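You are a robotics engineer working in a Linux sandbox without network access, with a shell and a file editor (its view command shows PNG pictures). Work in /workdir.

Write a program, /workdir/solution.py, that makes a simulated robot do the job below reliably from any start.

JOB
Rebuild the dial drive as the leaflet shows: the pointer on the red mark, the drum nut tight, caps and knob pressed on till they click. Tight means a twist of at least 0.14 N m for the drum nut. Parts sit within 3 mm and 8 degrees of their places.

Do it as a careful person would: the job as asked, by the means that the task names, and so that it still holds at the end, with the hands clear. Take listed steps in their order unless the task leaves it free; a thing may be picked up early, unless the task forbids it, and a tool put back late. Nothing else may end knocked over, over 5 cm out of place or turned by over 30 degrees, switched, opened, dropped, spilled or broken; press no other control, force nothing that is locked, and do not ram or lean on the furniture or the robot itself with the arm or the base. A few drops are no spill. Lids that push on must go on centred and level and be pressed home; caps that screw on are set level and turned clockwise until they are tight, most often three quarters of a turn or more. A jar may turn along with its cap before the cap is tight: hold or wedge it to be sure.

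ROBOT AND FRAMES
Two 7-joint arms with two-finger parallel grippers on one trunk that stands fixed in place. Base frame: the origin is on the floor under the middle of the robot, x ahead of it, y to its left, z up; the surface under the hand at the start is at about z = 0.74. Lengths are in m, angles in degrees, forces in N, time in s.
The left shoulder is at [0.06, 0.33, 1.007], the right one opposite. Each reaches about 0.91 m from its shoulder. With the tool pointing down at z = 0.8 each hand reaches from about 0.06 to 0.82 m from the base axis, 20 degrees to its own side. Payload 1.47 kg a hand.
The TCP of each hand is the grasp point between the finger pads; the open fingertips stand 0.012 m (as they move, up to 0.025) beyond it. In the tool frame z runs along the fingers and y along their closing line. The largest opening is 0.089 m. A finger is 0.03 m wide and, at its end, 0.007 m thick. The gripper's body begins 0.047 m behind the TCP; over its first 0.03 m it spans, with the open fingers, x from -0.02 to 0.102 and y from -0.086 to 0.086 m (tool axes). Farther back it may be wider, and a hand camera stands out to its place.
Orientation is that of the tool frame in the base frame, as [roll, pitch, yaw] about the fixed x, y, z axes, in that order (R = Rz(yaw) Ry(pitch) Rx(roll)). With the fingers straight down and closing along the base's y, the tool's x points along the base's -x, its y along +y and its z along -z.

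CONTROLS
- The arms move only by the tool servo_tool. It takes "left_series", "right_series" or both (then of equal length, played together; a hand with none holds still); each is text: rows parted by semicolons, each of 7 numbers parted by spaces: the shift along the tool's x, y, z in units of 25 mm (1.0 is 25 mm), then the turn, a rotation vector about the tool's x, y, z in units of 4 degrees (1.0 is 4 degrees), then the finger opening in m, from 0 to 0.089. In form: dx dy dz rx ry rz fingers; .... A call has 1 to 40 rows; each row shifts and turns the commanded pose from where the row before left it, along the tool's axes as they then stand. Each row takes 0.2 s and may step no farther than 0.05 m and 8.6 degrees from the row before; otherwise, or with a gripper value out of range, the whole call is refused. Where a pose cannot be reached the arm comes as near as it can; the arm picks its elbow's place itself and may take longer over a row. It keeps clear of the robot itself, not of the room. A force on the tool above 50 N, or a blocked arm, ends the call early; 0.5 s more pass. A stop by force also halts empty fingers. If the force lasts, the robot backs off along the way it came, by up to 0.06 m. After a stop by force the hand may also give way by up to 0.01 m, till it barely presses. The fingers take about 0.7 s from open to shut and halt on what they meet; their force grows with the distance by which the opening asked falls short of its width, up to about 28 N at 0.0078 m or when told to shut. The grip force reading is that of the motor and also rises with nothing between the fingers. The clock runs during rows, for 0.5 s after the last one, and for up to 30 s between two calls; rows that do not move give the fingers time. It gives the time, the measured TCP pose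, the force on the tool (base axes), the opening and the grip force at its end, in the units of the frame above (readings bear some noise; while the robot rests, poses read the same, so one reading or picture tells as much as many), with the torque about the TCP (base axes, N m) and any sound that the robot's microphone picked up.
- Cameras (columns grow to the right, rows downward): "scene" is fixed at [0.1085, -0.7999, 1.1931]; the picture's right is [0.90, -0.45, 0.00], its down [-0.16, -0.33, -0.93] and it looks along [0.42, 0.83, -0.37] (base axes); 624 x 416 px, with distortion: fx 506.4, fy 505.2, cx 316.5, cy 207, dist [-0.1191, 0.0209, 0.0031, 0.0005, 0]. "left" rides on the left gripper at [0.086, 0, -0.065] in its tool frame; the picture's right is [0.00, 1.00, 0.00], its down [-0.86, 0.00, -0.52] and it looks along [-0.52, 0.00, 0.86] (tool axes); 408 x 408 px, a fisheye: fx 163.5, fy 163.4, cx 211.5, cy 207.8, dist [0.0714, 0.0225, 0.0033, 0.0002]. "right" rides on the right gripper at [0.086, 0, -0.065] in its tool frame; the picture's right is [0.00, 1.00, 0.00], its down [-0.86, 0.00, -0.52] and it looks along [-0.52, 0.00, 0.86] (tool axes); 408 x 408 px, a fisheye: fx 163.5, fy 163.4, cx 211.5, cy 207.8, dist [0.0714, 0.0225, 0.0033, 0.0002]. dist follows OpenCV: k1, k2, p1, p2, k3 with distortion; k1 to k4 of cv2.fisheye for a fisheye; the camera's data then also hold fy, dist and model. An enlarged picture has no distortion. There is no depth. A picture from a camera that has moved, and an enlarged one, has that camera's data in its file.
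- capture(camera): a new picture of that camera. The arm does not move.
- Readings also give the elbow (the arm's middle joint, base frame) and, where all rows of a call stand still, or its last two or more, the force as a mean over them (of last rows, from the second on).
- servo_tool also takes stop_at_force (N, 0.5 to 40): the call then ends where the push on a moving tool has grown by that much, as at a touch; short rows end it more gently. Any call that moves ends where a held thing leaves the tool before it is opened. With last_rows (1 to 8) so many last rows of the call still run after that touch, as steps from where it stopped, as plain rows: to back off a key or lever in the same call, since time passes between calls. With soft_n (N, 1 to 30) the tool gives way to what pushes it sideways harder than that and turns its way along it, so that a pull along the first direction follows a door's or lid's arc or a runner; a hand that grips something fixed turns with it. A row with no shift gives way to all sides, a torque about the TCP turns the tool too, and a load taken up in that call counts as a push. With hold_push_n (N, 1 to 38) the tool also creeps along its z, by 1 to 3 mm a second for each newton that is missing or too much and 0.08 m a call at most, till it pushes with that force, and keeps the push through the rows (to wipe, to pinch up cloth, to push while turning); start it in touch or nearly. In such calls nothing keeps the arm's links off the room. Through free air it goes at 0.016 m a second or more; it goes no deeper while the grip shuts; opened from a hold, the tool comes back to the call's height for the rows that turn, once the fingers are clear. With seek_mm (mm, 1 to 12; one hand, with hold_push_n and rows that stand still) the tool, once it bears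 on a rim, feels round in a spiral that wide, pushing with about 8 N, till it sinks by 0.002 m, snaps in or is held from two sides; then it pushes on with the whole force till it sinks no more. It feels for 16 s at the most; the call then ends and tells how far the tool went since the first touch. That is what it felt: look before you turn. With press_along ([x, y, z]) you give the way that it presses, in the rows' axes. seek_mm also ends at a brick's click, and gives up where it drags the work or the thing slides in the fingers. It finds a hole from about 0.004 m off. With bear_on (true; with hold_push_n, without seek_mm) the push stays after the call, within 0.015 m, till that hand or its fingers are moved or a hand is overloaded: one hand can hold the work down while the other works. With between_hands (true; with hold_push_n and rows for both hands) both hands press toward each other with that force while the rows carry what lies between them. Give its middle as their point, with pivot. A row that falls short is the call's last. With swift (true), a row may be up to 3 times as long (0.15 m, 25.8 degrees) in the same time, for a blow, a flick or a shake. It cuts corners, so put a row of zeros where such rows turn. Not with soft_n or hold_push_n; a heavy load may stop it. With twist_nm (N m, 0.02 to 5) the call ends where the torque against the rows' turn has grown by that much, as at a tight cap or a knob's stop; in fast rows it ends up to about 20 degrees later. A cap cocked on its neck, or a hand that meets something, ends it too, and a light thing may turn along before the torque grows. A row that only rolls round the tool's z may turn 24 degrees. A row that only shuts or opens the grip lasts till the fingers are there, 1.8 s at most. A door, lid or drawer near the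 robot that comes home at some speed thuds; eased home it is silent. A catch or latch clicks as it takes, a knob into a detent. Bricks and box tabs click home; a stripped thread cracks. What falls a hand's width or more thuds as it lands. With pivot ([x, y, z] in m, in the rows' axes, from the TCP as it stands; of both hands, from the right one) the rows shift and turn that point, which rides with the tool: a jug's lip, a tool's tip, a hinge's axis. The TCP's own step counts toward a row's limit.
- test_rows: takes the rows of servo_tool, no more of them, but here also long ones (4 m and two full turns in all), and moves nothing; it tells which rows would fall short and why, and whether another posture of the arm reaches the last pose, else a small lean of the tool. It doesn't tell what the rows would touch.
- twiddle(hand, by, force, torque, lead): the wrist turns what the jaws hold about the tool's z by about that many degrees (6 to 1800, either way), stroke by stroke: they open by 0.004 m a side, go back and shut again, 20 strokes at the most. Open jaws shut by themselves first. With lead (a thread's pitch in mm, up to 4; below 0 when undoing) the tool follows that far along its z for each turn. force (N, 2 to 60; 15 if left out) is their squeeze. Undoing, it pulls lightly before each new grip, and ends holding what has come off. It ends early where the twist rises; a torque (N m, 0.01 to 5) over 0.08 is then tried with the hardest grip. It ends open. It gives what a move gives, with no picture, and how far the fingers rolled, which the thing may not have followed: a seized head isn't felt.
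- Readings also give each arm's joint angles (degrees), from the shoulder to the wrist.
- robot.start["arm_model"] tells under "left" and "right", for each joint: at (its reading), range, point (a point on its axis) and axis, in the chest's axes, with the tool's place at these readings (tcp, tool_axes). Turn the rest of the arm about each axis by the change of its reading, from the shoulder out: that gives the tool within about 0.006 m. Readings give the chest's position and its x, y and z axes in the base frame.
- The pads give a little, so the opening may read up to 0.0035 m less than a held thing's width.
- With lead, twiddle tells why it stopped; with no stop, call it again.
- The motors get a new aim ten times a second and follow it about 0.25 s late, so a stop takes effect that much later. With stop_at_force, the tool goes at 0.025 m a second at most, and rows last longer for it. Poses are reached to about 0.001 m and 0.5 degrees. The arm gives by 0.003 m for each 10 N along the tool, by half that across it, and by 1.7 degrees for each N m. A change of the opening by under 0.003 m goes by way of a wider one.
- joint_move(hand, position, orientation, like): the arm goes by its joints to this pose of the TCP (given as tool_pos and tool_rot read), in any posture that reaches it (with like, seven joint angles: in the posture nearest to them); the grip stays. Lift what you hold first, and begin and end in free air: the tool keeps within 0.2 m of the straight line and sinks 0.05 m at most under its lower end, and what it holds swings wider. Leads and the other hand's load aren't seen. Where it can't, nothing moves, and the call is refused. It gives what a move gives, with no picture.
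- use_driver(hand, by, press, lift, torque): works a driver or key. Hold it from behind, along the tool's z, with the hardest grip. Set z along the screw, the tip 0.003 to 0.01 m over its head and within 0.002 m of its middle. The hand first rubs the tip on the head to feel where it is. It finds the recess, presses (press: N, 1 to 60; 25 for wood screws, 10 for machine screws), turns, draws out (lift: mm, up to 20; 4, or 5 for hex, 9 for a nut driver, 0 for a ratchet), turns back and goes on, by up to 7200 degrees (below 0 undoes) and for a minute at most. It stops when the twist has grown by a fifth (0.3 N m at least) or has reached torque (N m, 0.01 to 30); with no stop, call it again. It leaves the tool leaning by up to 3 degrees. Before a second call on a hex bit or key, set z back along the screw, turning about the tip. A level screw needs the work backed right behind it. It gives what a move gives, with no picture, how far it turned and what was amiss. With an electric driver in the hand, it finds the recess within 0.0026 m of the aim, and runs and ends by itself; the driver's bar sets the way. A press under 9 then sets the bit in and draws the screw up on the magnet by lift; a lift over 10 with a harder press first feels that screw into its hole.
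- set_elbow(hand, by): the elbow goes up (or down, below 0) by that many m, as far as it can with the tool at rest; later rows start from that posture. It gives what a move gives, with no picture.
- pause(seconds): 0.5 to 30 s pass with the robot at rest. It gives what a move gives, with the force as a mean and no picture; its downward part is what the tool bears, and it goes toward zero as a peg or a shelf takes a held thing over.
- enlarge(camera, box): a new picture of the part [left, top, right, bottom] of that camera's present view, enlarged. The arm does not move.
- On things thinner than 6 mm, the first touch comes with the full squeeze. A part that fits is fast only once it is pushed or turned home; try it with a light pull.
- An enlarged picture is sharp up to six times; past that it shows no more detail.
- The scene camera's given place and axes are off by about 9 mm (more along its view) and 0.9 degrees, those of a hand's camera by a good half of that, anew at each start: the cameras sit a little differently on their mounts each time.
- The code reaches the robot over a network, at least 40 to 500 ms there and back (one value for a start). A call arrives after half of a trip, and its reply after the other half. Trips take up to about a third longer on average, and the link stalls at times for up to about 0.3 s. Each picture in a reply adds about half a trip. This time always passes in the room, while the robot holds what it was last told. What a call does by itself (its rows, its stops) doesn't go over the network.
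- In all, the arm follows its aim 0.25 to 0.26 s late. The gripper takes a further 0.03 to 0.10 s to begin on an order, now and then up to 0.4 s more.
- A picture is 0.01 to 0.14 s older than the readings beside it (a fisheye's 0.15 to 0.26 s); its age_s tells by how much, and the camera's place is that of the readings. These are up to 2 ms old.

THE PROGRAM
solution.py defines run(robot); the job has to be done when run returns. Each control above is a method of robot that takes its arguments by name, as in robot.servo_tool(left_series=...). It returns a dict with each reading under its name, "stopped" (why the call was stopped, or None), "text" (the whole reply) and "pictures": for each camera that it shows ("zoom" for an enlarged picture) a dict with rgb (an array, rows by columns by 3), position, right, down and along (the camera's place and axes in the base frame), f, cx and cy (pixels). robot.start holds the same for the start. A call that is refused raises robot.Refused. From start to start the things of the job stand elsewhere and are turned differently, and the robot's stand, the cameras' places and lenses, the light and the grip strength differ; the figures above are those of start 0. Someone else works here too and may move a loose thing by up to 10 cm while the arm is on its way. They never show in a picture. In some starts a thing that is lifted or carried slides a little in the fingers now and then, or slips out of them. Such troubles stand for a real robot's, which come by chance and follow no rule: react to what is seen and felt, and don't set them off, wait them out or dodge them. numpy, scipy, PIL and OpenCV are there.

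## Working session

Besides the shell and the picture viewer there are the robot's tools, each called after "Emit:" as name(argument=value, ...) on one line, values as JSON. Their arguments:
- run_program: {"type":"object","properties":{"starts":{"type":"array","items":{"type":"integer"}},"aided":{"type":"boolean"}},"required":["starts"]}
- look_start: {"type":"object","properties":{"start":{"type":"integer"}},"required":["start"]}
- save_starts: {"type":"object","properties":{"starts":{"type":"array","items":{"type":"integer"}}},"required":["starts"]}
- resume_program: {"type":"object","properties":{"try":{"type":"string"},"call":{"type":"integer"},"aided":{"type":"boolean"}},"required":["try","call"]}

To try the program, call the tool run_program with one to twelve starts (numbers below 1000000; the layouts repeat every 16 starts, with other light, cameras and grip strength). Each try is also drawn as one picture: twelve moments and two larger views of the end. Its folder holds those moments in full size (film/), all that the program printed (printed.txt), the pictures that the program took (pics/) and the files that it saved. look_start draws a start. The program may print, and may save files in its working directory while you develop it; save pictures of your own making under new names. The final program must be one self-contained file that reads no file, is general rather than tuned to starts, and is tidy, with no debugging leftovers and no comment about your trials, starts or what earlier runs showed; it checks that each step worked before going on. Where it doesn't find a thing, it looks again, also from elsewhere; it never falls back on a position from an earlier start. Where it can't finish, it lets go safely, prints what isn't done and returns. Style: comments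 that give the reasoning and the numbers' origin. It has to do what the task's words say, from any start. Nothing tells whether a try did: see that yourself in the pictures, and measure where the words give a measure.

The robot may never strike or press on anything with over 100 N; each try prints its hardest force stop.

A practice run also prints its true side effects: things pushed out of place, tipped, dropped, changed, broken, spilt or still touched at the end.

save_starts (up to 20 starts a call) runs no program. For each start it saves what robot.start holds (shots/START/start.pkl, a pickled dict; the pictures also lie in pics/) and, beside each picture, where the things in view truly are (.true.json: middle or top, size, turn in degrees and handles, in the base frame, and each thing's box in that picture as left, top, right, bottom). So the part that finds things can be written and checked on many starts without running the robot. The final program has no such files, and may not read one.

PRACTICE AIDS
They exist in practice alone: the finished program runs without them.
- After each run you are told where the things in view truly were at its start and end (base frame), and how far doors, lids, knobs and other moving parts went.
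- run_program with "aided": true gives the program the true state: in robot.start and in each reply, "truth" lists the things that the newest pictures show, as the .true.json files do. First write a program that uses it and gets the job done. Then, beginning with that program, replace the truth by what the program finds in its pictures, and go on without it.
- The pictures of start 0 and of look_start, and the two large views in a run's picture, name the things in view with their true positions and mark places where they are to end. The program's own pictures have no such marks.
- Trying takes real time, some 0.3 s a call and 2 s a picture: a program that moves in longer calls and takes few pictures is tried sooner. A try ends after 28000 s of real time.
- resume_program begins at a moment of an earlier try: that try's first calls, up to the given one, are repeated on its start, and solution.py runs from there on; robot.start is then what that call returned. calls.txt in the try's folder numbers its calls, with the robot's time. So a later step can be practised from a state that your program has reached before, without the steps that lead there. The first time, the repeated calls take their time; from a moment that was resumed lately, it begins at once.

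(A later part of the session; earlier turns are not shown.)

Emit:
run_program(starts=[112,113,114,115,116,117])

```text
start 112: the program ran to its end; ended at 1262 s after 663 calls; force stops 0; side effects: none; picture: runs/035_start112/film.png
truly, at the start (base frame, m): dial drive chassis middle [0.68, -0.084, 0.781], turned -95.0 degrees; nylon pulley middle [0.622, 0.16, 0.755], turned -165.0 degrees; nylon pulley middle [0.592, 0.114, 0.755], turned 78.0 degrees; nylon pulley middle [0.442, 0.177, 0.744], turned 123.0 degrees; cord drum middle [0.431, -0.326, 0.761], turned 92.0 degrees; zinc flywheel middle [0.557, -0.259, 0.758], turned -84.0 degrees; orange pointer middle [0.498, 0.084, 0.759], turned 96.0 degrees; red axle cap middle [0.452, -0.074, 0.757], turned 106.0 degrees; red axle cap middle [0.459, -0.152, 0.757], turned 121.0 degrees; red axle cap middle [0.605, -0.356, 0.757], turned 109.0 degrees; drum nut middle [0.426, 0.018, 0.757], turned 176.0 degrees; black drive knob middle [0.545, -0.162, 0.761], turned -26.0 degrees; blue t-shirt middle [0.622, 0.338, 0.788]; wash basket middle [0.6, 0.33, 0.765], turned -180.0 degrees; green job board middle [0.585, -0.115, 0.745], turned -90.0 degrees
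truly, at the end (base frame, m): dial drive chassis middle [0.68, -0.084, 0.781], turned -95.0 degrees; nylon pulley middle [0.67, -0.091, 0.781], turned -112.0 degrees; nylon pulley middle [0.713, -0.199, 0.781], turned 22.0 degrees; nylon pulley middle [0.732, 0.024, 0.781], turned 49.0 degrees; cord drum middle [0.666, -0.02, 0.787], turned 114.0 degrees; zinc flywheel middle [0.649, -0.153, 0.782], turned -82.0 degrees; orange pointer middle [0.717, -0.031, 0.782], turned -95.0 degrees; red axle cap middle [0.67, -0.091, 0.792], turned 97.0 degrees; red axle cap middle [0.713, -0.199, 0.792], turned 114.0 degrees; red axle cap middle [0.732, 0.024, 0.792], turned 145.0 degrees; drum nut middle [0.666, -0.02, 0.803], turned 132.0 degrees; black drive knob middle [0.649, -0.153, 0.799], turned -12.0 degrees; green job board middle [0.585, -0.115, 0.745], turned -90.0 degrees; blue t-shirt middle [0.624, 0.342, 0.788]; wash basket middle [0.602, 0.335, 0.765], turned 179.0 degrees
drum: the right arm was halted (stopped in row 10 (right hand): the held thing left the tool; the commanded pose is now the measured one); looking again
knob: the right arm was halted (stopped in row 6 (right hand): the held thing left the tool; the commanded pose is now the measured one); looking again

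start 113: the program ran to its end; ended at 901 s after 444 calls; force stops 0; side effects: none; picture: runs/035_start113/film.png
truly, at the start (base frame, m): dial drive chassis middle [0.555, -0.007, 0.781], turned 103.0 degrees; nylon pulley middle [0.355, 0.158, 0.744], turned -61.0 degrees; nylon pulley middle [0.422, 0.139, 0.755], turned -34.0 degrees; nylon pulley middle [0.34, -0.025, 0.744], turned -77.0 degrees; cord drum middle [0.578, -0.208, 0.761], turned -109.0 degrees; zinc flywheel middle [0.702, -0.099, 0.757], turned 76.0 degrees; orange pointer middle [0.387, -0.181, 0.759], turned -138.0 degrees; red axle cap middle [0.402, -0.037, 0.757], turned 123.0 degrees; red axle cap middle [0.407, 0.216, 0.757], turned -3.0 degrees; red axle cap middle [0.354, -0.127, 0.746], turned -58.0 degrees; drum nut middle [0.44, -0.17, 0.757], turned 103.0 degrees; black drive knob middle [0.347, 0.074, 0.75], turned 64.0 degrees; folded blue t-shirt middle [0.534, -0.464, 0.769], turned -89.0 degrees; folded blue t-shirt middle [0.551, -0.459, 0.749], turned -91.0 degrees; green job board middle [0.535, -0.015, 0.745], turned -90.0 degrees; screening can middle [0.52, -0.69, 0.796], turned -90.0 degrees
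truly, at the end (base frame, m): dial drive chassis middle [0.555, -0.007, 0.781], turned 103.0 degrees; nylon pulley middle [0.488, 0.092, 0.781], turned -65.0 degrees; nylon pulley middle [0.562, 0.002, 0.781], turned -55.0 degrees; nylon pulley middle [0.538, -0.126, 0.781], turned -122.0 degrees; cord drum middle [0.587, -0.064, 0.787], turned -101.0 degrees; zinc flywheel middle [0.563, 0.069, 0.782], turned 86.0 degrees; orange pointer middle [0.535, -0.069, 0.782], turned 103.0 degrees; red axle cap middle [0.562, 0.003, 0.792], turned 117.0 degrees; red axle cap middle [0.488, 0.093, 0.792], turned -7.0 degrees; red axle cap middle [0.538, -0.126, 0.792], turned -81.0 degrees; drum nut middle [0.587, -0.063, 0.803], turned 100.0 degrees; black drive knob middle [0.563, 0.069, 0.799], turned 82.0 degrees; green job board middle [0.535, -0.015, 0.745], turned -90.0 degrees; blue t-shirt middle [0.573, 0.438, 0.788]; wash basket middle [0.55, 0.43, 0.765], turned 180.0 degrees; folded blue t-shirt middle [0.534, -0.464, 0.769], turned -89.0 degrees

start 114: the program ran to its end; ended at 1251 s after 539 calls; force stops 0; side effects: none; picture: runs/035_start114/film.png
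truly, at the start (base frame, m): dial drive chassis middle [0.521, 0.035, 0.781], turned -90.0 degrees; nylon pulley middle [0.447, 0.269, 0.755], turned 65.0 degrees; nylon pulley middle [0.635, 0.18, 0.755], turned -136.0 degrees; nylon pulley middle [0.419, 0.006, 0.755], turned -91.0 degrees; cord drum middle [0.59, -0.171, 0.761], turned -112.0 degrees; zinc flywheel middle [0.378, 0.116, 0.758], turned -1.0 degrees; orange pointer middle [0.302, -0.11, 0.757], turned -47.0 degrees; red axle cap middle [0.611, -0.047, 0.757], turned -107.0 degrees; red axle cap middle [0.288, 0.142, 0.746], turned -60.0 degrees; red axle cap middle [0.565, 0.264, 0.757], turned -108.0 degrees; drum nut middle [0.368, 0.053, 0.757], turned 38.0 degrees; black drive knob middle [0.496, -0.185, 0.761], turned -88.0 degrees; green job board middle [0.485, 0.035, 0.745], turned -90.0 degrees; blue t-shirt middle [0.522, 0.488, 0.788]; wash basket middle [0.5, 0.48, 0.765], turned -180.0 degrees; folded blue t-shirt middle [0.484, -0.414, 0.769], turned -89.0 degrees
truly, at the end (base frame, m): dial drive chassis middle [0.52, 0.035, 0.781], turned -90.0 degrees; nylon pulley middle [0.562, 0.147, 0.781], turned 88.0 degrees; nylon pulley middle [0.511, 0.027, 0.781], turned -148.0 degrees; nylon pulley middle [0.564, -0.076, 0.781], turned -144.0 degrees; cord drum middle [0.5, 0.097, 0.787], turned -92.0 degrees; zinc flywheel middle [0.495, -0.037, 0.782], turned -2.0 degrees; orange pointer middle [0.553, 0.091, 0.782], turned -90.0 degrees; red axle cap middle [0.564, -0.076, 0.792], turned -98.0 degrees; red axle cap middle [0.511, 0.027, 0.792], turned -49.0 degrees; red axle cap middle [0.562, 0.148, 0.792], turned -125.0 degrees; drum nut middle [0.501, 0.097, 0.803],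 turned 11.0 degrees; black drive knob middle [0.496, -0.037, 0.799], turned -81.0 degrees; green job board middle [0.485, 0.035, 0.745], turned -90.0 degrees; folded blue t-shirt middle [0.484, -0.414, 0.769], turned -89.0 degrees; folded blue t-shirt middle [0.501, -0.409, 0.749], turned -91.0 degrees; blue t-shirt middle [0.522, 0.488, 0.788]

start 115: the program ran to its end; ended at 1101 s after 522 calls; force stops 0; side effects: none; picture: runs/035_start115/film.png
truly, at the start (base frame, m): dial drive chassis middle [0.678, -0.016, 0.781], turned 75.0 degrees; nylon pulley middle [0.556, -0.022, 0.755], turned 56.0 degrees; nylon pulley middle [0.624, 0.246, 0.755], turned -37.0 degrees; nylon pulley middle [0.435, 0.188, 0.755], turned -173.0 degrees; cord drum middle [0.722, -0.217, 0.761], turned 108.0 degrees; zinc flywheel middle [0.426, -0.202, 0.758], turned 9.0 degrees; orange pointer middle [0.494, -0.24, 0.759], turned 110.0 degrees; red axle cap middle [0.508, 0.228, 0.757], turned 168.0 degrees; red axle cap middle [0.441, 0.234, 0.757], turned 38.0 degrees; red axle cap middle [0.477, -0.171, 0.757], turned -114.0 degrees; drum nut middle [0.576, -0.221, 0.757], turned 18.0 degrees; black drive knob middle [0.409, -0.09, 0.756], turned 50.0 degrees; green job board middle [0.585, -0.015, 0.745], turned -90.0 degrees; blue t-shirt middle [0.622, 0.438, 0.788]; wash basket middle [0.6, 0.43, 0.765], turned -180.0 degrees; folded blue t-shirt middle [0.584, -0.464, 0.769], turned -89.0 degrees
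truly, at the end (base frame, m): dial drive chassis middle [0.677, -0.017, 0.781], turned 75.0 degrees; nylon pulley middle [0.607, -0.115, 0.781], turned -2.0 degrees; nylon pulley middle [0.664, 0.102, 0.781], turned -49.0 degrees; nylon pulley middle [0.688, -0.012, 0.781], turned -179.0 degrees; cord drum middle [0.679, -0.082, 0.787], turned 123.0 degrees; zinc flywheel middle [0.719, 0.046, 0.782], turned -85.0 degrees; orange pointer middle [0.63, -0.064, 0.782], turned 75.0 degrees; red axle cap middle [0.687, -0.012, 0.792], turned 149.0 degrees; red axle cap middle [0.664, 0.102, 0.792], turned 30.0 degrees; red axle cap middle [0.607, -0.115, 0.792], turned -103.0 degrees; drum nut middle [0.679, -0.082, 0.803], turned 11.0 degrees; black drive knob middle [0.719, 0.046, 0.799], turned -165.0 degrees; green job board middle [0.585, -0.015, 0.745], turned -90.0 degrees; blue t-shirt middle [0.622, 0.438, 0.788]; wash basket middle [0.6, 0.43, 0.765], turned -180.0 degrees; folded blue t-shirt middle [0.584, -0.464, 0.769], turned -89.0 degrees

start 116: the program ran to its end; ended at 1179 s after 517 calls; force stops 0; side effects: none; picture: runs/035_start116/film.png
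truly, at the start (base frame, m): dial drive chassis middle [0.671, -0.115, 0.781], turned -90.0 degrees; nylon pulley middle [0.473, -0.091, 0.755], turned -62.0 degrees; nylon pulley middle [0.572, -0.168, 0.755], turned -6.0 degrees; nylon pulley middle [0.58, -0.059, 0.755], turned 106.0 degrees; cord drum middle [0.793, -0.178, 0.761], turned -166.0 degrees; zinc flywheel middle [0.676, -0.346, 0.758], turned -16.0 degrees; orange pointer middle [0.609, -0.292, 0.759], turned 23.0 degrees; red axle cap middle [0.512, 0.129, 0.757], turned 68.0 degrees; red axle cap middle [0.731, 0.096, 0.757], turned 31.0 degrees; red axle cap middle [0.667, 0.14, 0.757], turned -140.0 degrees; drum nut middle [0.439, 0.063, 0.746], turned -121.0 degrees; black drive knob middle [0.552, -0.354, 0.761], turned 32.0 degrees; green job board middle [0.635, -0.115, 0.745], turned -90.0 degrees; blue t-shirt middle [0.672, 0.338, 0.788]; wash basket middle [0.65, 0.33, 0.765], turned -180.0 degrees
truly, at the end (base frame, m): dial drive chassis middle [0.671, -0.115, 0.781], turned -90.0 degrees; nylon pulley middle [0.661, -0.123, 0.781], turned -75.0 degrees; nylon pulley middle [0.714, -0.227, 0.781], turned -34.0 degrees; nylon pulley middle [0.713, -0.003, 0.781], turned -27.0 degrees; cord drum middle [0.651, -0.053, 0.787], turned -167.0 degrees; zinc flywheel middle [0.646, -0.187, 0.782], turned -2.0 degrees; orange pointer middle [0.704, -0.059, 0.782], turned -90.0 degrees; red axle cap middle [0.662, -0.123, 0.792], turned 47.0 degrees; red axle cap middle [0.714, -0.227, 0.792], turned -1.0 degrees; red axle cap middle [0.713, -0.003, 0.792], turned -130.0 degrees; drum nut middle [0.651, -0.053, 0.803], turned -162.0 degrees; black drive knob middle [0.646, -0.187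, 0.799], turned 44.0 degrees; green job board middle [0.635, -0.115, 0.745], turned -90.0 degrees; blue t-shirt middle [0.672, 0.338, 0.788]; wash basket middle [0.65, 0.33, 0.765], turned -180.0 degrees
cap: the cap is not where it was; looking again

start 117: the program ran to its end; ended at 1023 s after 490 calls; force stops 0; side effects: none; picture: runs/035_start117/film.png
truly, at the start (base frame, m): dial drive chassis middle [0.582, -0.058, 0.781], turned -89.0 degrees; nylon pulley middle [0.495, -0.036, 0.755], turned -11.0 degrees; nylon pulley middle [0.466, -0.123, 0.755], turned 29.0 degrees; nylon pulley middle [0.674, -0.034, 0.755], turned 78.0 degrees; cord drum middle [0.641, -0.272, 0.761], turned -69.0 degrees; zinc flywheel middle [0.399, -0.07, 0.758], turned 177.0 degrees; orange pointer middle [0.367, -0.288, 0.753], turned -165.0 degrees; red axle cap middle [0.687, 0.073, 0.757], turned 13.0 degrees; red axle cap middle [0.477, -0.276, 0.757], turned 82.0 degrees; red axle cap middle [0.651, 0.207, 0.757], turned 79.0 degrees; drum nut middle [0.479, 0.165, 0.757], turned -71.0 degrees; black drive knob middle [0.375, -0.147, 0.757], turned 77.0 degrees; folded blue t-shirt middle [0.534, -0.514, 0.769], turned -89.0 degrees; folded blue t-shirt middle [0.551, -0.509, 0.749], turned -91.0 degrees; blue t-shirt middle [0.572, 0.388, 0.788]; green job board middle [0.546, -0.059, 0.745], turned -89.0 degrees
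truly, at the end (base frame, m): dial drive chassis middle [0.582, -0.059, 0.781], turned -89.0 degrees; nylon pulley middle [0.573, -0.067, 0.781], turned -30.0 degrees; nylon pulley middle [0.627, -0.17, 0.781], turned -2.0 degrees; nylon pulley middle [0.623, 0.054, 0.781], turned 29.0 degrees; cord drum middle [0.562, 0.003, 0.787], turned -41.0 degrees; zinc flywheel middle [0.558, -0.131, 0.782], turned 164.0 degrees; orange pointer middle [0.615, -0.002, 0.782], turned -89.0 degrees; red axle cap middle [0.573, -0.067, 0.792], turned -10.0 degrees; red axle cap middle [0.627, -0.17, 0.792], turned 80.0 degrees; red axle cap middle [0.623, 0.054, 0.792], turned 46.0 degrees; drum nut middle [0.562, 0.003, 0.803], turned -112.0 degrees; black drive knob middle [0.558, -0.131, 0.799], turned 23.0 degrees; blue t-shirt middle [0.572, 0.388, 0.788]; green job board middle [0.546, -0.059, 0.745], turned -89.0 degrees; wash basket middle [0.55, 0.38, 0.765], turned -180.0 degrees; folded blue t-shirt middle [0.534, -0.514, 0.769], turned -89.0 degrees
```

```bash
cd /workdir/runs; for d in 035_*; do echo == $d; grep "PRINT\|slide\|TRAVEL\|SHORT\|unwind\|drag\|press \|seek\|survey\|RAISED\|END" $d/log.txt | sed 's/  */ /g' | cut -c1-170; done
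```

```text
== 035_start112
 154.5 survey -> None board [ 585.7 -113.8 751.4] <flywheel [ 556.5 -258.8 758.4] t0F> <knob [ 544.4 -162. 761.4] t0F> <cap [ 458.6 -151.8 757.4] t0F> <cap [451.4 -74. 75
 699.2 insert RAISED Trouble('the right arm was halted (stopped in row 10 (right hand): the held thing left the tool; the commanded pose is now the measured one)')
 699.2 PRINT drum: the right arm was halted (stopped in row 10 (right hand): the held thing left the tool; the commanded pose is now the measured one); looking again
 771.3 survey -> None board [ 586.2 -113.7 751.4] <knob [ 545. -161.9 761.4] t0F> <drum [ 493.9 -246.7 761.4] t0F> <nut [425.6 17.4 757.9] t0F>
 849.1 unwind -> None right [174.1, -74.9, -102.9, 60.7, -70.9, 86.2, -102.7] [22.6, -18.6, -2.4, 123.7, -0.7, 75.0, -129.1]
 863.7 grasp RAISED Trouble('the right arm was halted (stopped in row 6 (right hand): the held thing left the tool; the commanded pose is now the measured one)')
 863.7 pick RAISED Trouble('the right arm was halted (stopped in row 6 (right hand): the held thing left the tool; the commanded pose is now the measured one)')
 863.7 PRINT knob: the right arm was halted (stopped in row 6 (right hand): the held thing left the tool; the commanded pose is now the measured one); looking again
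 936.3 survey -> None board [ 585.4 -113.5 751.4] <nut [425.6 18.7 757.9] t0F> <knob [ 554.4 -149.7 761.4] t0F>
1261.5 END cpu 263 rss 357
== 035_start113
 163.8 survey -> None board [534.4 -14.8 751.8] <cap [402.1 -37.3 757.8] t0F> <nut [ 440.3 -170. 758.3] t0F> <drum [ 577.8 -208. 761.8] t0F> <pulley [340.5 -25.2 745.3] t
 901.3 END cpu 179 rss 305
== 035_start114
 192.8 survey -> None board [484.4 36. 751.7] <flywheel [378.1 116.1 758.7] t0F> <drum [ 589.6 -170.7 761.7] t0F> <cap [565.3 264.1 757.7] t0F> <nut [368. 53.2 758.2] t0F
1250.5 END cpu 293 rss 300
== 035_start115
 167.5 survey -> None board [585.7 -15.5 751.7] <cap [507.9 228.3 757.7] t0F> <cap [ 476.8 -170.7 757.7] t0F> <nut [ 575.8 -220.8 758.2] t0F> <flywheel [ 425.9 -201.4 758
 245.0 #107 r {'hold_push_n': 8, 'seek_mm': 4} z804.4 F [0.4, -0.3, 0.0] gap 0.0227 stopped in row 2 (right hand): it sank and bears again, or is held from two sides; the
1101.3 END cpu 221 rss 306
== 035_start116
 143.0 survey -> None board [ 633.9 -115.4 751.7] <flywheel [ 676.3 -345.6 758.7] t0F> <knob [ 552.4 -353.7 761.7] t0F> <pulley [473.3 -91.1 756.2] t0F> <pulley [ 572.3 -
 342.4 #167 r {'hold_push_n': 8, 'seek_mm': 4} z806.8 F [0.5, -0.5, 0.5] gap 0.0229 stopped in row 2 (right hand): it sank and bears again, or is held from two sides; the
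 482.6 pick RAISED Trouble('the cap is not where it was')
 482.6 PRINT cap: the cap is not where it was; looking again
 641.8 survey -> None board [ 634.1 -115.6 751.7] <cap [587.8 99.9 757.7] t0F> <flywheel [ 676.7 -345.8 758.7] t0F> <knob [ 552.8 -353.7 761.7] t0F> <drum [ 792.9 -177.3 
 651.0 SHORT pick an: row 10 (row 10: joint 1 at its end (1 is at the shoulder); short by 0.027 m and 1.0 degrees)
 652.4 TRAVEL [ 603.5 -277.8 846.9] [583.7 100.2 810.3] h0.825 got [586.3 72.7 825.3] ang 1.2 post [[0.478, 30.095, 62.489], [0.574, 50.533, 62.011]] [126.8, -54.1, -104.
 653.7 SHORT unwind an: row 2 (row 2: joint 1 at its end (1 is at the shoulder); short by 0.007 m and 0.0 degrees)
 660.5 unwind -> None right [175.4, -83.4, -88.5, 77.8, -92.8, 91.2, -100.7] [22.4, -18.8, -2.2, 123.9, -0.8, 74.8, -129.3]
1178.4 END cpu 253 rss 325
== 035_start117
 200.7 survey -> None board [544.4 -57.7 751.3] <cap [ 477. -275.7 757.3] t0F> <drum [ 640.2 -271.7 761.3] t0F> <nut [478.9 165.1 757.8] t0F> <pulley [ 465.5 -122.9 755.8
1023.2 END cpu 257 rss 315
```

View /workdir/runs/035_start112/film.png

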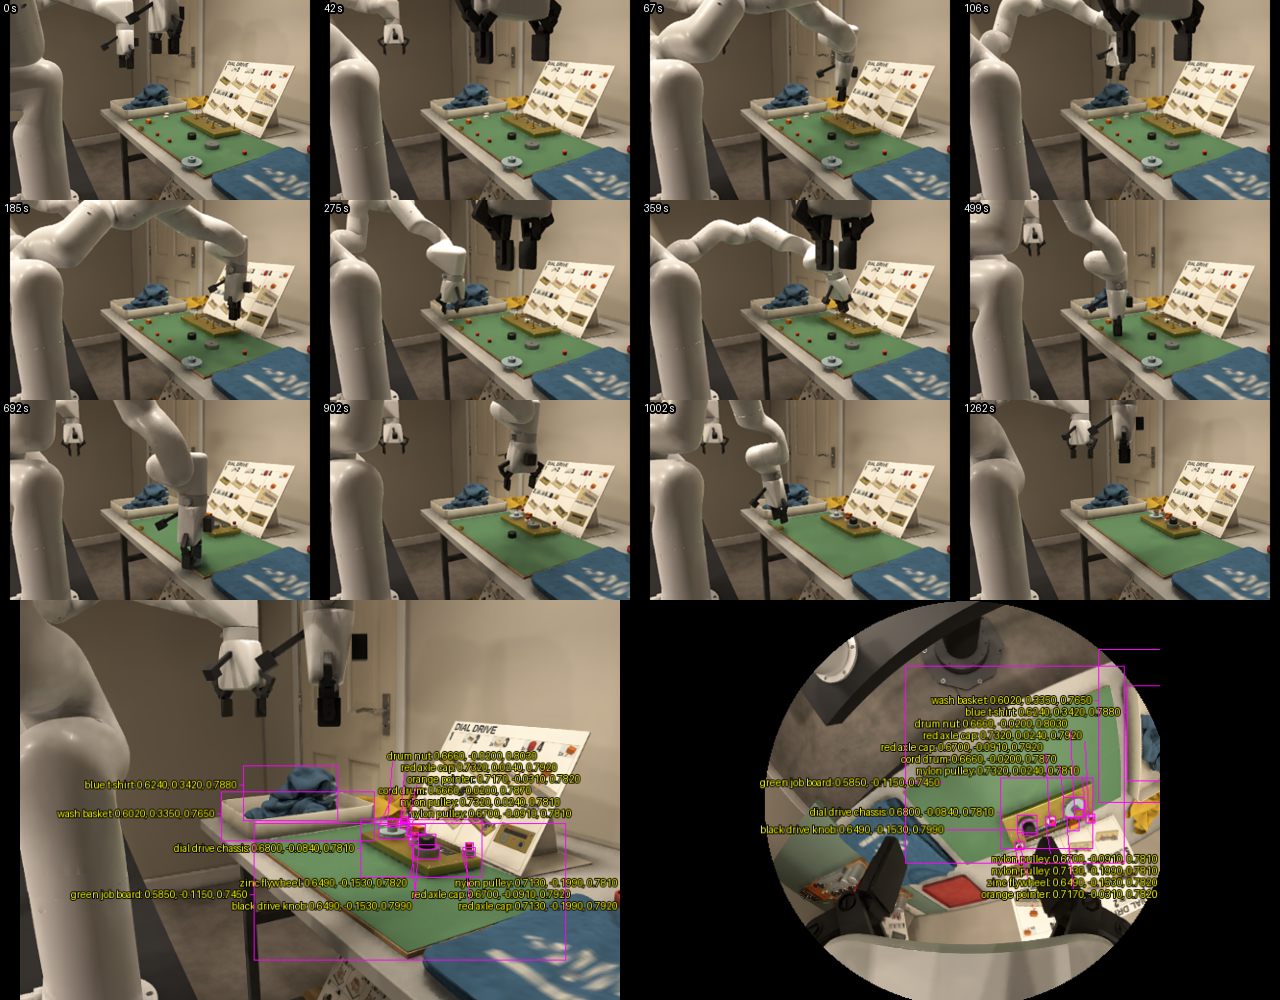

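```bash
cd /workdir && diff -r dev/src dev/src_035 && echo same; cat dev/build.sh; wc -l dev/src/*; awk 'length>120' dev/src/*.py | wc -l; ls runs | tail -20
```

```text
same
#!/bin/bash
# build.sh [driver]: concatenates src (and a dev driver that overrides run)
cd /workdir/dev; cat src/*.py > lib.py; cat lib.py "$@" > ../solution.py; python3 -m py_compile ../solution.py
   126 dev/src/10_core.py
   219 dev/src/20_arm.py
   112 dev/src/25_shapes.py
   130 dev/src/30_view.py
   185 dev/src/40_chassis.py
   200 dev/src/50_parts.py
   186 dev/src/60_bench.py
   222 dev/src/70_plan.py
   615 dev/src/80_job.py
  1995 total
0
027_start39
028_start38
029_start106
029_start107
029_start108
029_start109
029_start110
029_start111
030_start109
031_start109
032_start109
033_start109
034_start38
034_start39
035_start112
035_start113
035_start114
035_start115
035_start116
035_start117
```

```bash
cd /workdir && cat dev/src/10_core.py dev/src/20_arm.py
```

```text
"""Rebuilds the dial drive with one hand at a time.

The hand cameras find the chassis, and are calibrated on its dial.  Parts are found by fitting their outlines to
enlarged pictures, in whatever pose they lie.  Each one is gripped where the hand has room both there and at its seat,
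looked at in the fingers, lowered by feel, pressed or screwed home, and looked at again.  If a check fails, the
program takes stock anew and goes on from what it sees.

Lengths are in m unless a comment says mm, angles in degrees, forces in N.
"""
import collections
import contextlib
import functools
import itertools
import math

import cv2
import numpy as np
from numpy.lib.stride_tricks import sliding_window_view
from scipy.ndimage import binary_erosion, gaussian_filter, maximum_filter
from scipy.optimize import least_squares
from scipy.spatial.transform import Rotation

MM = 0.001
UP = np.array([0.0, 0.0, 1.0])


class Trouble(Exception):
    """A move did not work out, but another try may; the message says which and how."""


class OutOfReach(Trouble):
    """The arm cannot get there, though nothing is in its way."""


class GiveUp(Exception):
    """The job cannot go on."""


# ---------------------------------------------------------------- frames (4 x 4 matrices)

def shift(x=0.0, y=0.0, z=0.0):
    frame = np.eye(4)
    frame[:3, 3] = x, y, z
    return frame


def turn(axis, degrees):
    frame = np.eye(4)
    frame[:3, :3] = Rotation.from_rotvec(np.radians(degrees) * np.asarray(axis, float)).as_matrix()
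    return frame


def turn_x(degrees):
    return turn((1, 0, 0), degrees)


def turn_y(degrees):
    return turn((0, 1, 0), degrees)


def turn_z(degrees):
    return turn((0, 0, 1), degrees)


def nudge(six):
    """The frame of a shift (m) and a rotation vector (rad)."""
    frame = shift(*six[:3])
    frame[:3, :3] = cv2.Rodrigues(np.asarray(six[3:], float))[0]
    return frame


def inv(frame):
    out = np.eye(4)
    out[:3, :3] = frame[:3, :3].T
    out[:3, 3] = -frame[:3, 3] @ frame[:3, :3]
    return out


def pointing(direction):
    """A frame whose z runs along the direction."""
    return turn_z(heading(direction)) @ turn_y(math.degrees(math.acos(np.clip(unit(direction)[2], -1, 1))))


def apply(frame, points):
    return np.asarray(points) @ frame[:3, :3].T + frame[:3, 3]


def rotvec(frame):
    return Rotation.from_matrix(frame[:3, :3]).as_rotvec()


def between(a, b, share):
    """The frame that lies this share of the way from a to b."""
    out = a @ nudge(np.r_[0, 0, 0, share * rotvec(inv(a) @ b)])
    out[:3, 3] = (1 - share) * a[:3, 3] + share * b[:3, 3]
    return out


def apart(a, b):
    """Distance (m) and angle (degrees) between two frames."""
    return np.linalg.norm(a[:3, 3] - b[:3, 3]), np.degrees(np.linalg.norm(rotvec(inv(a) @ b)))


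def alike(frames, frame, distance, angle):
    """Which of the frames lie within this distance and angle of the one."""
    near = np.linalg.norm(frames[:, :3, 3] - frame[:3, 3], axis=1) < distance
    return near & ((frames[:, :3, :3] * frame[:3, :3]).sum((1, 2)) > 1 + 2 * math.cos(math.radians(angle)))


def heading(vector):
    return math.degrees(math.atan2(vector[1], vector[0]))


def tilt(frame):
    """Degrees between the frame's z and straight up."""
    return math.degrees(math.acos(np.clip(frame[2, 2], -1, 1)))


def wrap(degrees):
    return (degrees + 180) % 360 - 180


def unit(vectors):
    return vectors / (np.linalg.norm(vectors, axis=-1, keepdims=True) + 1e-12)


# ---------------------------------------------------------------- the arms

OPEN = 0.089
FINGERS_DOWN = turn_y(180)
# The hand camera in the tool frame, as the robot's description gives it.
CAMERA = shift(0.086, 0, -0.065) @ turn_y(-31.1) @ turn_z(90)


def fingertip(gap):
    """How far the fingertips stand beyond the TCP.  The fingers swing on 55 mm links; measured against
    the board it is 12.3 mm when open, 21.2 mm at a gap of 60 mm and 25.4 mm at 20 mm."""
    return math.sqrt(0.055 ** 2 - (gap / 2 - 0.009) ** 2) - 0.0297


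def hand_frame(point, yaw, lean=0.0):
    """Fingers down at this point.  At yaw 0 the camera is on the robot's side of the fingers; a
    positive lean points the fingers away from the camera's side."""
    return shift(*point) @ turn_z(yaw) @ turn_y(-lean) @ FINGERS_DOWN


def tips_on(point, yaw, lean):
    """The shut fingertips on this point: with their middle, or at a lean with their low corner."""
    return hand_frame(point, yaw, lean) @ shift(-0.014 * bool(lean), 0, -fingertip(0))


class Arm:
    def __init__(self, robot, side):
        self.robot, self.side = robot, side
        self.sign = 1 if side == "left" else -1
        self.shoulder = np.add(robot.start["chest position"], robot.start["arm_model"][side]["point"][0])
        self.ready = self.upright_at((0.42, self.sign * 0.2, 1.04), 50)  # high over the board's near side
        self.parked = self.upright_at((0.27, self.sign * 0.56, 1.06), 40)  # out of the other arm's way
        self.mount = np.eye(4)  # from the camera's given place to its true one
        self.gap_asked = OPEN
        self.load, self.width = None, 0.0  # what the fingers hold, as a Thing in the tool frame, and its width
        self.heard = ""
        self.unreached = []  # hand frames that it could not take after all
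        self.note(robot.start)
        self.aim = self.pose  # rows count from the commanded pose, so it is tracked here

    def note(self, reply):
        self.reply = reply
        self.pose = shift(*reply[self.side + "_tool_pos"])
        self.pose[:3, :3] = Rotation.from_euler("xyz", reply[self.side + "_tool_rot"], degrees=True).as_matrix()
        self.gap = reply[self.side + "_finger_gap"]
        self.joints = reply[self.side + "_joint angles"]
        self.force = np.array(reply[self.side + "_wrist_force"])
        self.heard += str(reply.get("heard") or "")
        self.at_rest = False
        return reply

    def held(self):
        return Thing(self.load.shape, self.pose @ self.load.pose)

    def bearing(self, point):
        return heading(np.asarray(point)[:2] - self.shoulder[:2])

    def yaw_for(self, point, roll):
        return self.bearing(point) + self.sign * roll

    def upright_at(self, point, roll):
        return hand_frame(point, self.yaw_for(point, roll))

    @property
    def wound_up(self):
        """Whether the wrist has flipped over or the shoulder is near its end stop; either costs much of the reach."""
        return self.joints[5] < 0 or abs(self.joints[0]) > 160

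    def posture(self, frames):
        """With the elbow up: the wrist's place, its distance from the shoulder, its roll (0 where the camera
        points back at the arm) and its bend.  From the arm model: the upper arm is 0.295 m long, the forearm
        0.354 m, and the wrist lies 0.247 m behind the TCP and 0.076 m off the tool's axis."""
        origin, axes, elbow = frames[..., :3, 3], frames[..., :3, :3], self.shoulder + 0.2 * UP
        for _ in range(3):
            side = unit(np.einsum("...i,...ij->...j", elbow - origin, axes) * (1, 1, 0))
            wrist = origin + np.einsum("...ij,...j->...i", axes, 0.076 * side - 0.247 * UP)
            stretch = np.linalg.norm(wrist - self.shoulder, axis=-1, keepdims=True)
            way = (wrist - self.shoulder) / stretch
            along = (0.295 ** 2 - 0.354 ** 2 + stretch ** 2) / (2 * stretch)
            rise = np.sqrt(np.maximum(0.295 ** 2 - along ** 2, 0))
            elbow = self.shoulder + along * way + rise * unit(UP - way * way[..., 2:])
        roll = self.sign * np.degrees(np.arctan2(side[..., 1], side[..., 0])) % 360
        bend = np.degrees(np.arccos(np.clip((unit(wrist - elbow) * axes[..., 2]).sum(-1), -1, 1)))
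        return wrist, stretch[..., 0], roll, bend

    def strain(self, frames):
        """How awkward the hand frames are for this arm; infinite where it cannot take them.  The roll's end
        stops lie at 5 and 355 degrees, and a straight arm or wrist cannot move every way."""
        _, stretch, roll, bend = self.posture(frames)
        possible = (abs(stretch - 0.44) < 0.193) & (abs(roll - 170) < 150) & (abs(bend - 90) < 62)
        for frame in self.unreached:
            possible &= ~alike(frames, frame, 0.06, 35)
        # Reaching far across the chest, the arm has to dodge the robot itself.
        x, y, _ = (frames[:, :3, 3] - self.shoulder).T
        across = -self.sign * np.degrees(np.arctan2(y, x))
        cost = (np.maximum(stretch - 0.58, 0) / 0.04) ** 2 + (np.maximum(across - 51, 0) / 4) ** 2
        return np.where(possible, cost + abs(roll - 50) / 300, np.inf)

    def play(self, frames, hold=0, **options):
        """Run one row for each frame and `hold` still rows.  A move that feels its way returns why it was stopped,
        or None; for any other a stop means that it has hit something or lost its load."""
        frames = list(frames)
        frames += [frames[-1] if frames else self.aim] * hold
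        for first in range(0, len(frames), 40):
            rows, chunk = [], frames[first:first + 40]
            for before, after in zip([self.aim] + chunk, chunk):
                step = inv(before) @ after
                rows.append([*step[:3, 3] / 0.025, *np.degrees(rotvec(step)) / 4, self.gap_asked])
            text = ";".join(" ".join(f"{value:.5f}" for value in row) for row in rows)
            self.note(self.robot.servo_tool(**{self.side + "_series": text}, **options))
            self.aim = chunk[-1]
            if self.reply["stopped"] or "out of reach" in self.reply["text"]:
                self.aim = self.pose  # the next rows count from where it ended
                if self.reply["stopped"] and not options:
                    raise Trouble(f"the {self.side} arm was halted ({self.reply['stopped']})")
                break
        return self.reply["stopped"]

    def path(self, start, goal, step):
        distance, angle = apart(start, goal)
        count = max(1, math.ceil(distance / step), math.ceil(angle / 8))
        return [between(start, goal, (k + 1) / count) for k in range(count)]

    def line(self, goal, step=0.02, hold=0, **options):
        return self.play(self.path(self.aim, goal, step), hold, **options)

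    def swing(self, start, goal, step):
        """A straight path on which the wrist rolls the way that has no end stop in it.  The fingers' slant
        changes apart from the roll: far out it is only the slant that brings a point within reach."""
        def slanted(point, slant):
            axis = np.cross(slant, UP)
            angle = math.degrees(math.atan2(np.linalg.norm(axis), -slant[2]))
            return shift(*point) @ turn_z(self.bearing(point)) @ turn(unit(axis), angle)

        ends = []
        for frame, roll in ((start, self.joints[6] + 180), (goal, self.posture(goal)[2])):
            slant = frame[:3, 2] @ turn_z(self.bearing(frame[:3, 3]))[:3, :3]
            yaw = heading((inv(slanted(frame[:3, 3], slant)) @ frame)[:3, 1]) - 90
            ends.append(np.r_[frame[:3, 3], slant, roll + wrap(self.sign * yaw - roll)])
        for count in itertools.count(max(1, math.ceil(apart(start, goal)[0] / step))):
            frames = [slanted(row[:3], row[3:6]) @ turn_z(self.sign * row[6]) @ FINGERS_DOWN
                      for row in np.linspace(*ends, count + 1)]
            if all(apart(a, b)[1] < 8.2 for a, b in zip(frames, frames[1:])):
                return frames[1:]

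    def travel(self, goal, height):
        """Straight up to the height, across, and straight down to the goal.  Returns whether it got there."""
        lifted = shift(z=max(0.0, height - self.aim[2, 3])) @ self.aim
        above = shift(z=max(0.0, height - goal[2, 3])) @ goal
        # The arm lags and cuts corners, so it waits a row at each of them.
        frames = self.path(self.aim, lifted, 0.03) + [lifted] if lifted[2, 3] > self.aim[2, 3] + MM else []
        frames += self.swing(lifted, above, 0.04)
        if above[2, 3] > goal[2, 3] + MM:
            frames += [above] + self.path(above, goal, 0.02)
        self.play(frames, hold=1)
        if apart(self.pose, goal)[0] > 3 * MM:
            self.rest()
        distance, angle = apart(self.pose, goal)
        if distance > 8 * MM or angle > 4:
            self.aim = self.pose
            return False
        return True

    def home_in(self, goal, within=0.4 * MM):
        """The joints stick by about 0.6 mm at the tool, so correct by the reading until the tool is at the goal."""
        for _ in range(5):
            distance, angle = apart(self.pose, goal)
            if distance < within and angle < 0.5:
                break
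            self.aim = self.pose
            self.line(goal if distance > 1.5 * MM else between(self.pose, goal, 0.8), 0.01, hold=1)
        self.aim = self.pose

    def fingers(self, gap):
        self.gap_asked = float(np.clip(gap, 0, OPEN))
        self.play([], hold=2)

    def rest(self):
        """A picture is up to 0.26 s older than its pose, so the arm has to have come to rest first."""
        if not self.at_rest:
            self.note(self.robot.pause(seconds=0.6))
            self.at_rest = True

    def reset_posture(self, goal):
        """Go by the joints to the plain elbow-up posture, which is far from all joint limits."""
        like = [-self.sign * self.bearing(goal[:3, 3]), -10, 0, 125, 0, 65, float(self.posture(goal)[2]) - 180]
        angles = Rotation.from_matrix(goal[:3, :3]).as_euler("xyz", degrees=True)
        self.note(self.robot.joint_move(hand=self.side, position=goal[:3, 3].tolist(),
                                        orientation=angles.tolist(), like=like))
        self.aim = goal if apart(goal, self.pose)[0] < 3 * MM else self.pose

    def unwind(self):
        """Get well above the board and take a fresh posture.  With a load in the fingers that may be refused."""
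        self.line(shift(z=0.04) @ self.aim)
        self.line(shift(*0.6 * (self.ready - self.aim)[:3, 3]) @ self.aim, hold=1)
        with contextlib.suppress(self.robot.Refused):
            self.reset_posture(self.ready)

    def look(self, point, radius):
        """An enlarged picture of the ball of this radius round the point."""
        self.rest()
        lens = self.robot.start["pictures"][self.side]
        x, y, z = apply(inv(self.pose @ CAMERA @ self.mount), point)
        off_axis = math.atan2(math.hypot(x, y), z)
        bent = off_axis * (1 + sum(k * off_axis ** (2 * n + 2) for n, k in enumerate(lens["dist"])))
        middle = np.array([lens["cx"], lens["cy"]]) + lens["f"] * bent * unit(np.array([x, y]))
        # A sixth of the picture is the most that an enlargement resolves.
        size = min(lens["rgb"].shape[:2])
        half = int(np.clip(lens["f"] * math.atan(radius / math.hypot(x, y, z)), size / 12, size / 4))
        u, v = np.clip(middle, half, size - half).astype(int).tolist()
        reply = self.robot.enlarge(camera=self.side, box=[u - half, v - half, u + half, v + half])
        return View(reply["pictures"]["zoom"], self)

    def frames_to_see(self, point, distance, roll, lean):
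        """Hand frames that put the point in the middle of the picture, tipped ever more toward the shoulder."""
        frame = hand_frame((0, 0, 0), self.sign * roll, lean) @ shift(*-apply(CAMERA, (0, 0, distance)))
        return np.array([shift(*point) @ turn_z(self.bearing(point)) @ turn_y(-tip) @ frame for tip in range(0, 36, 5)])
```

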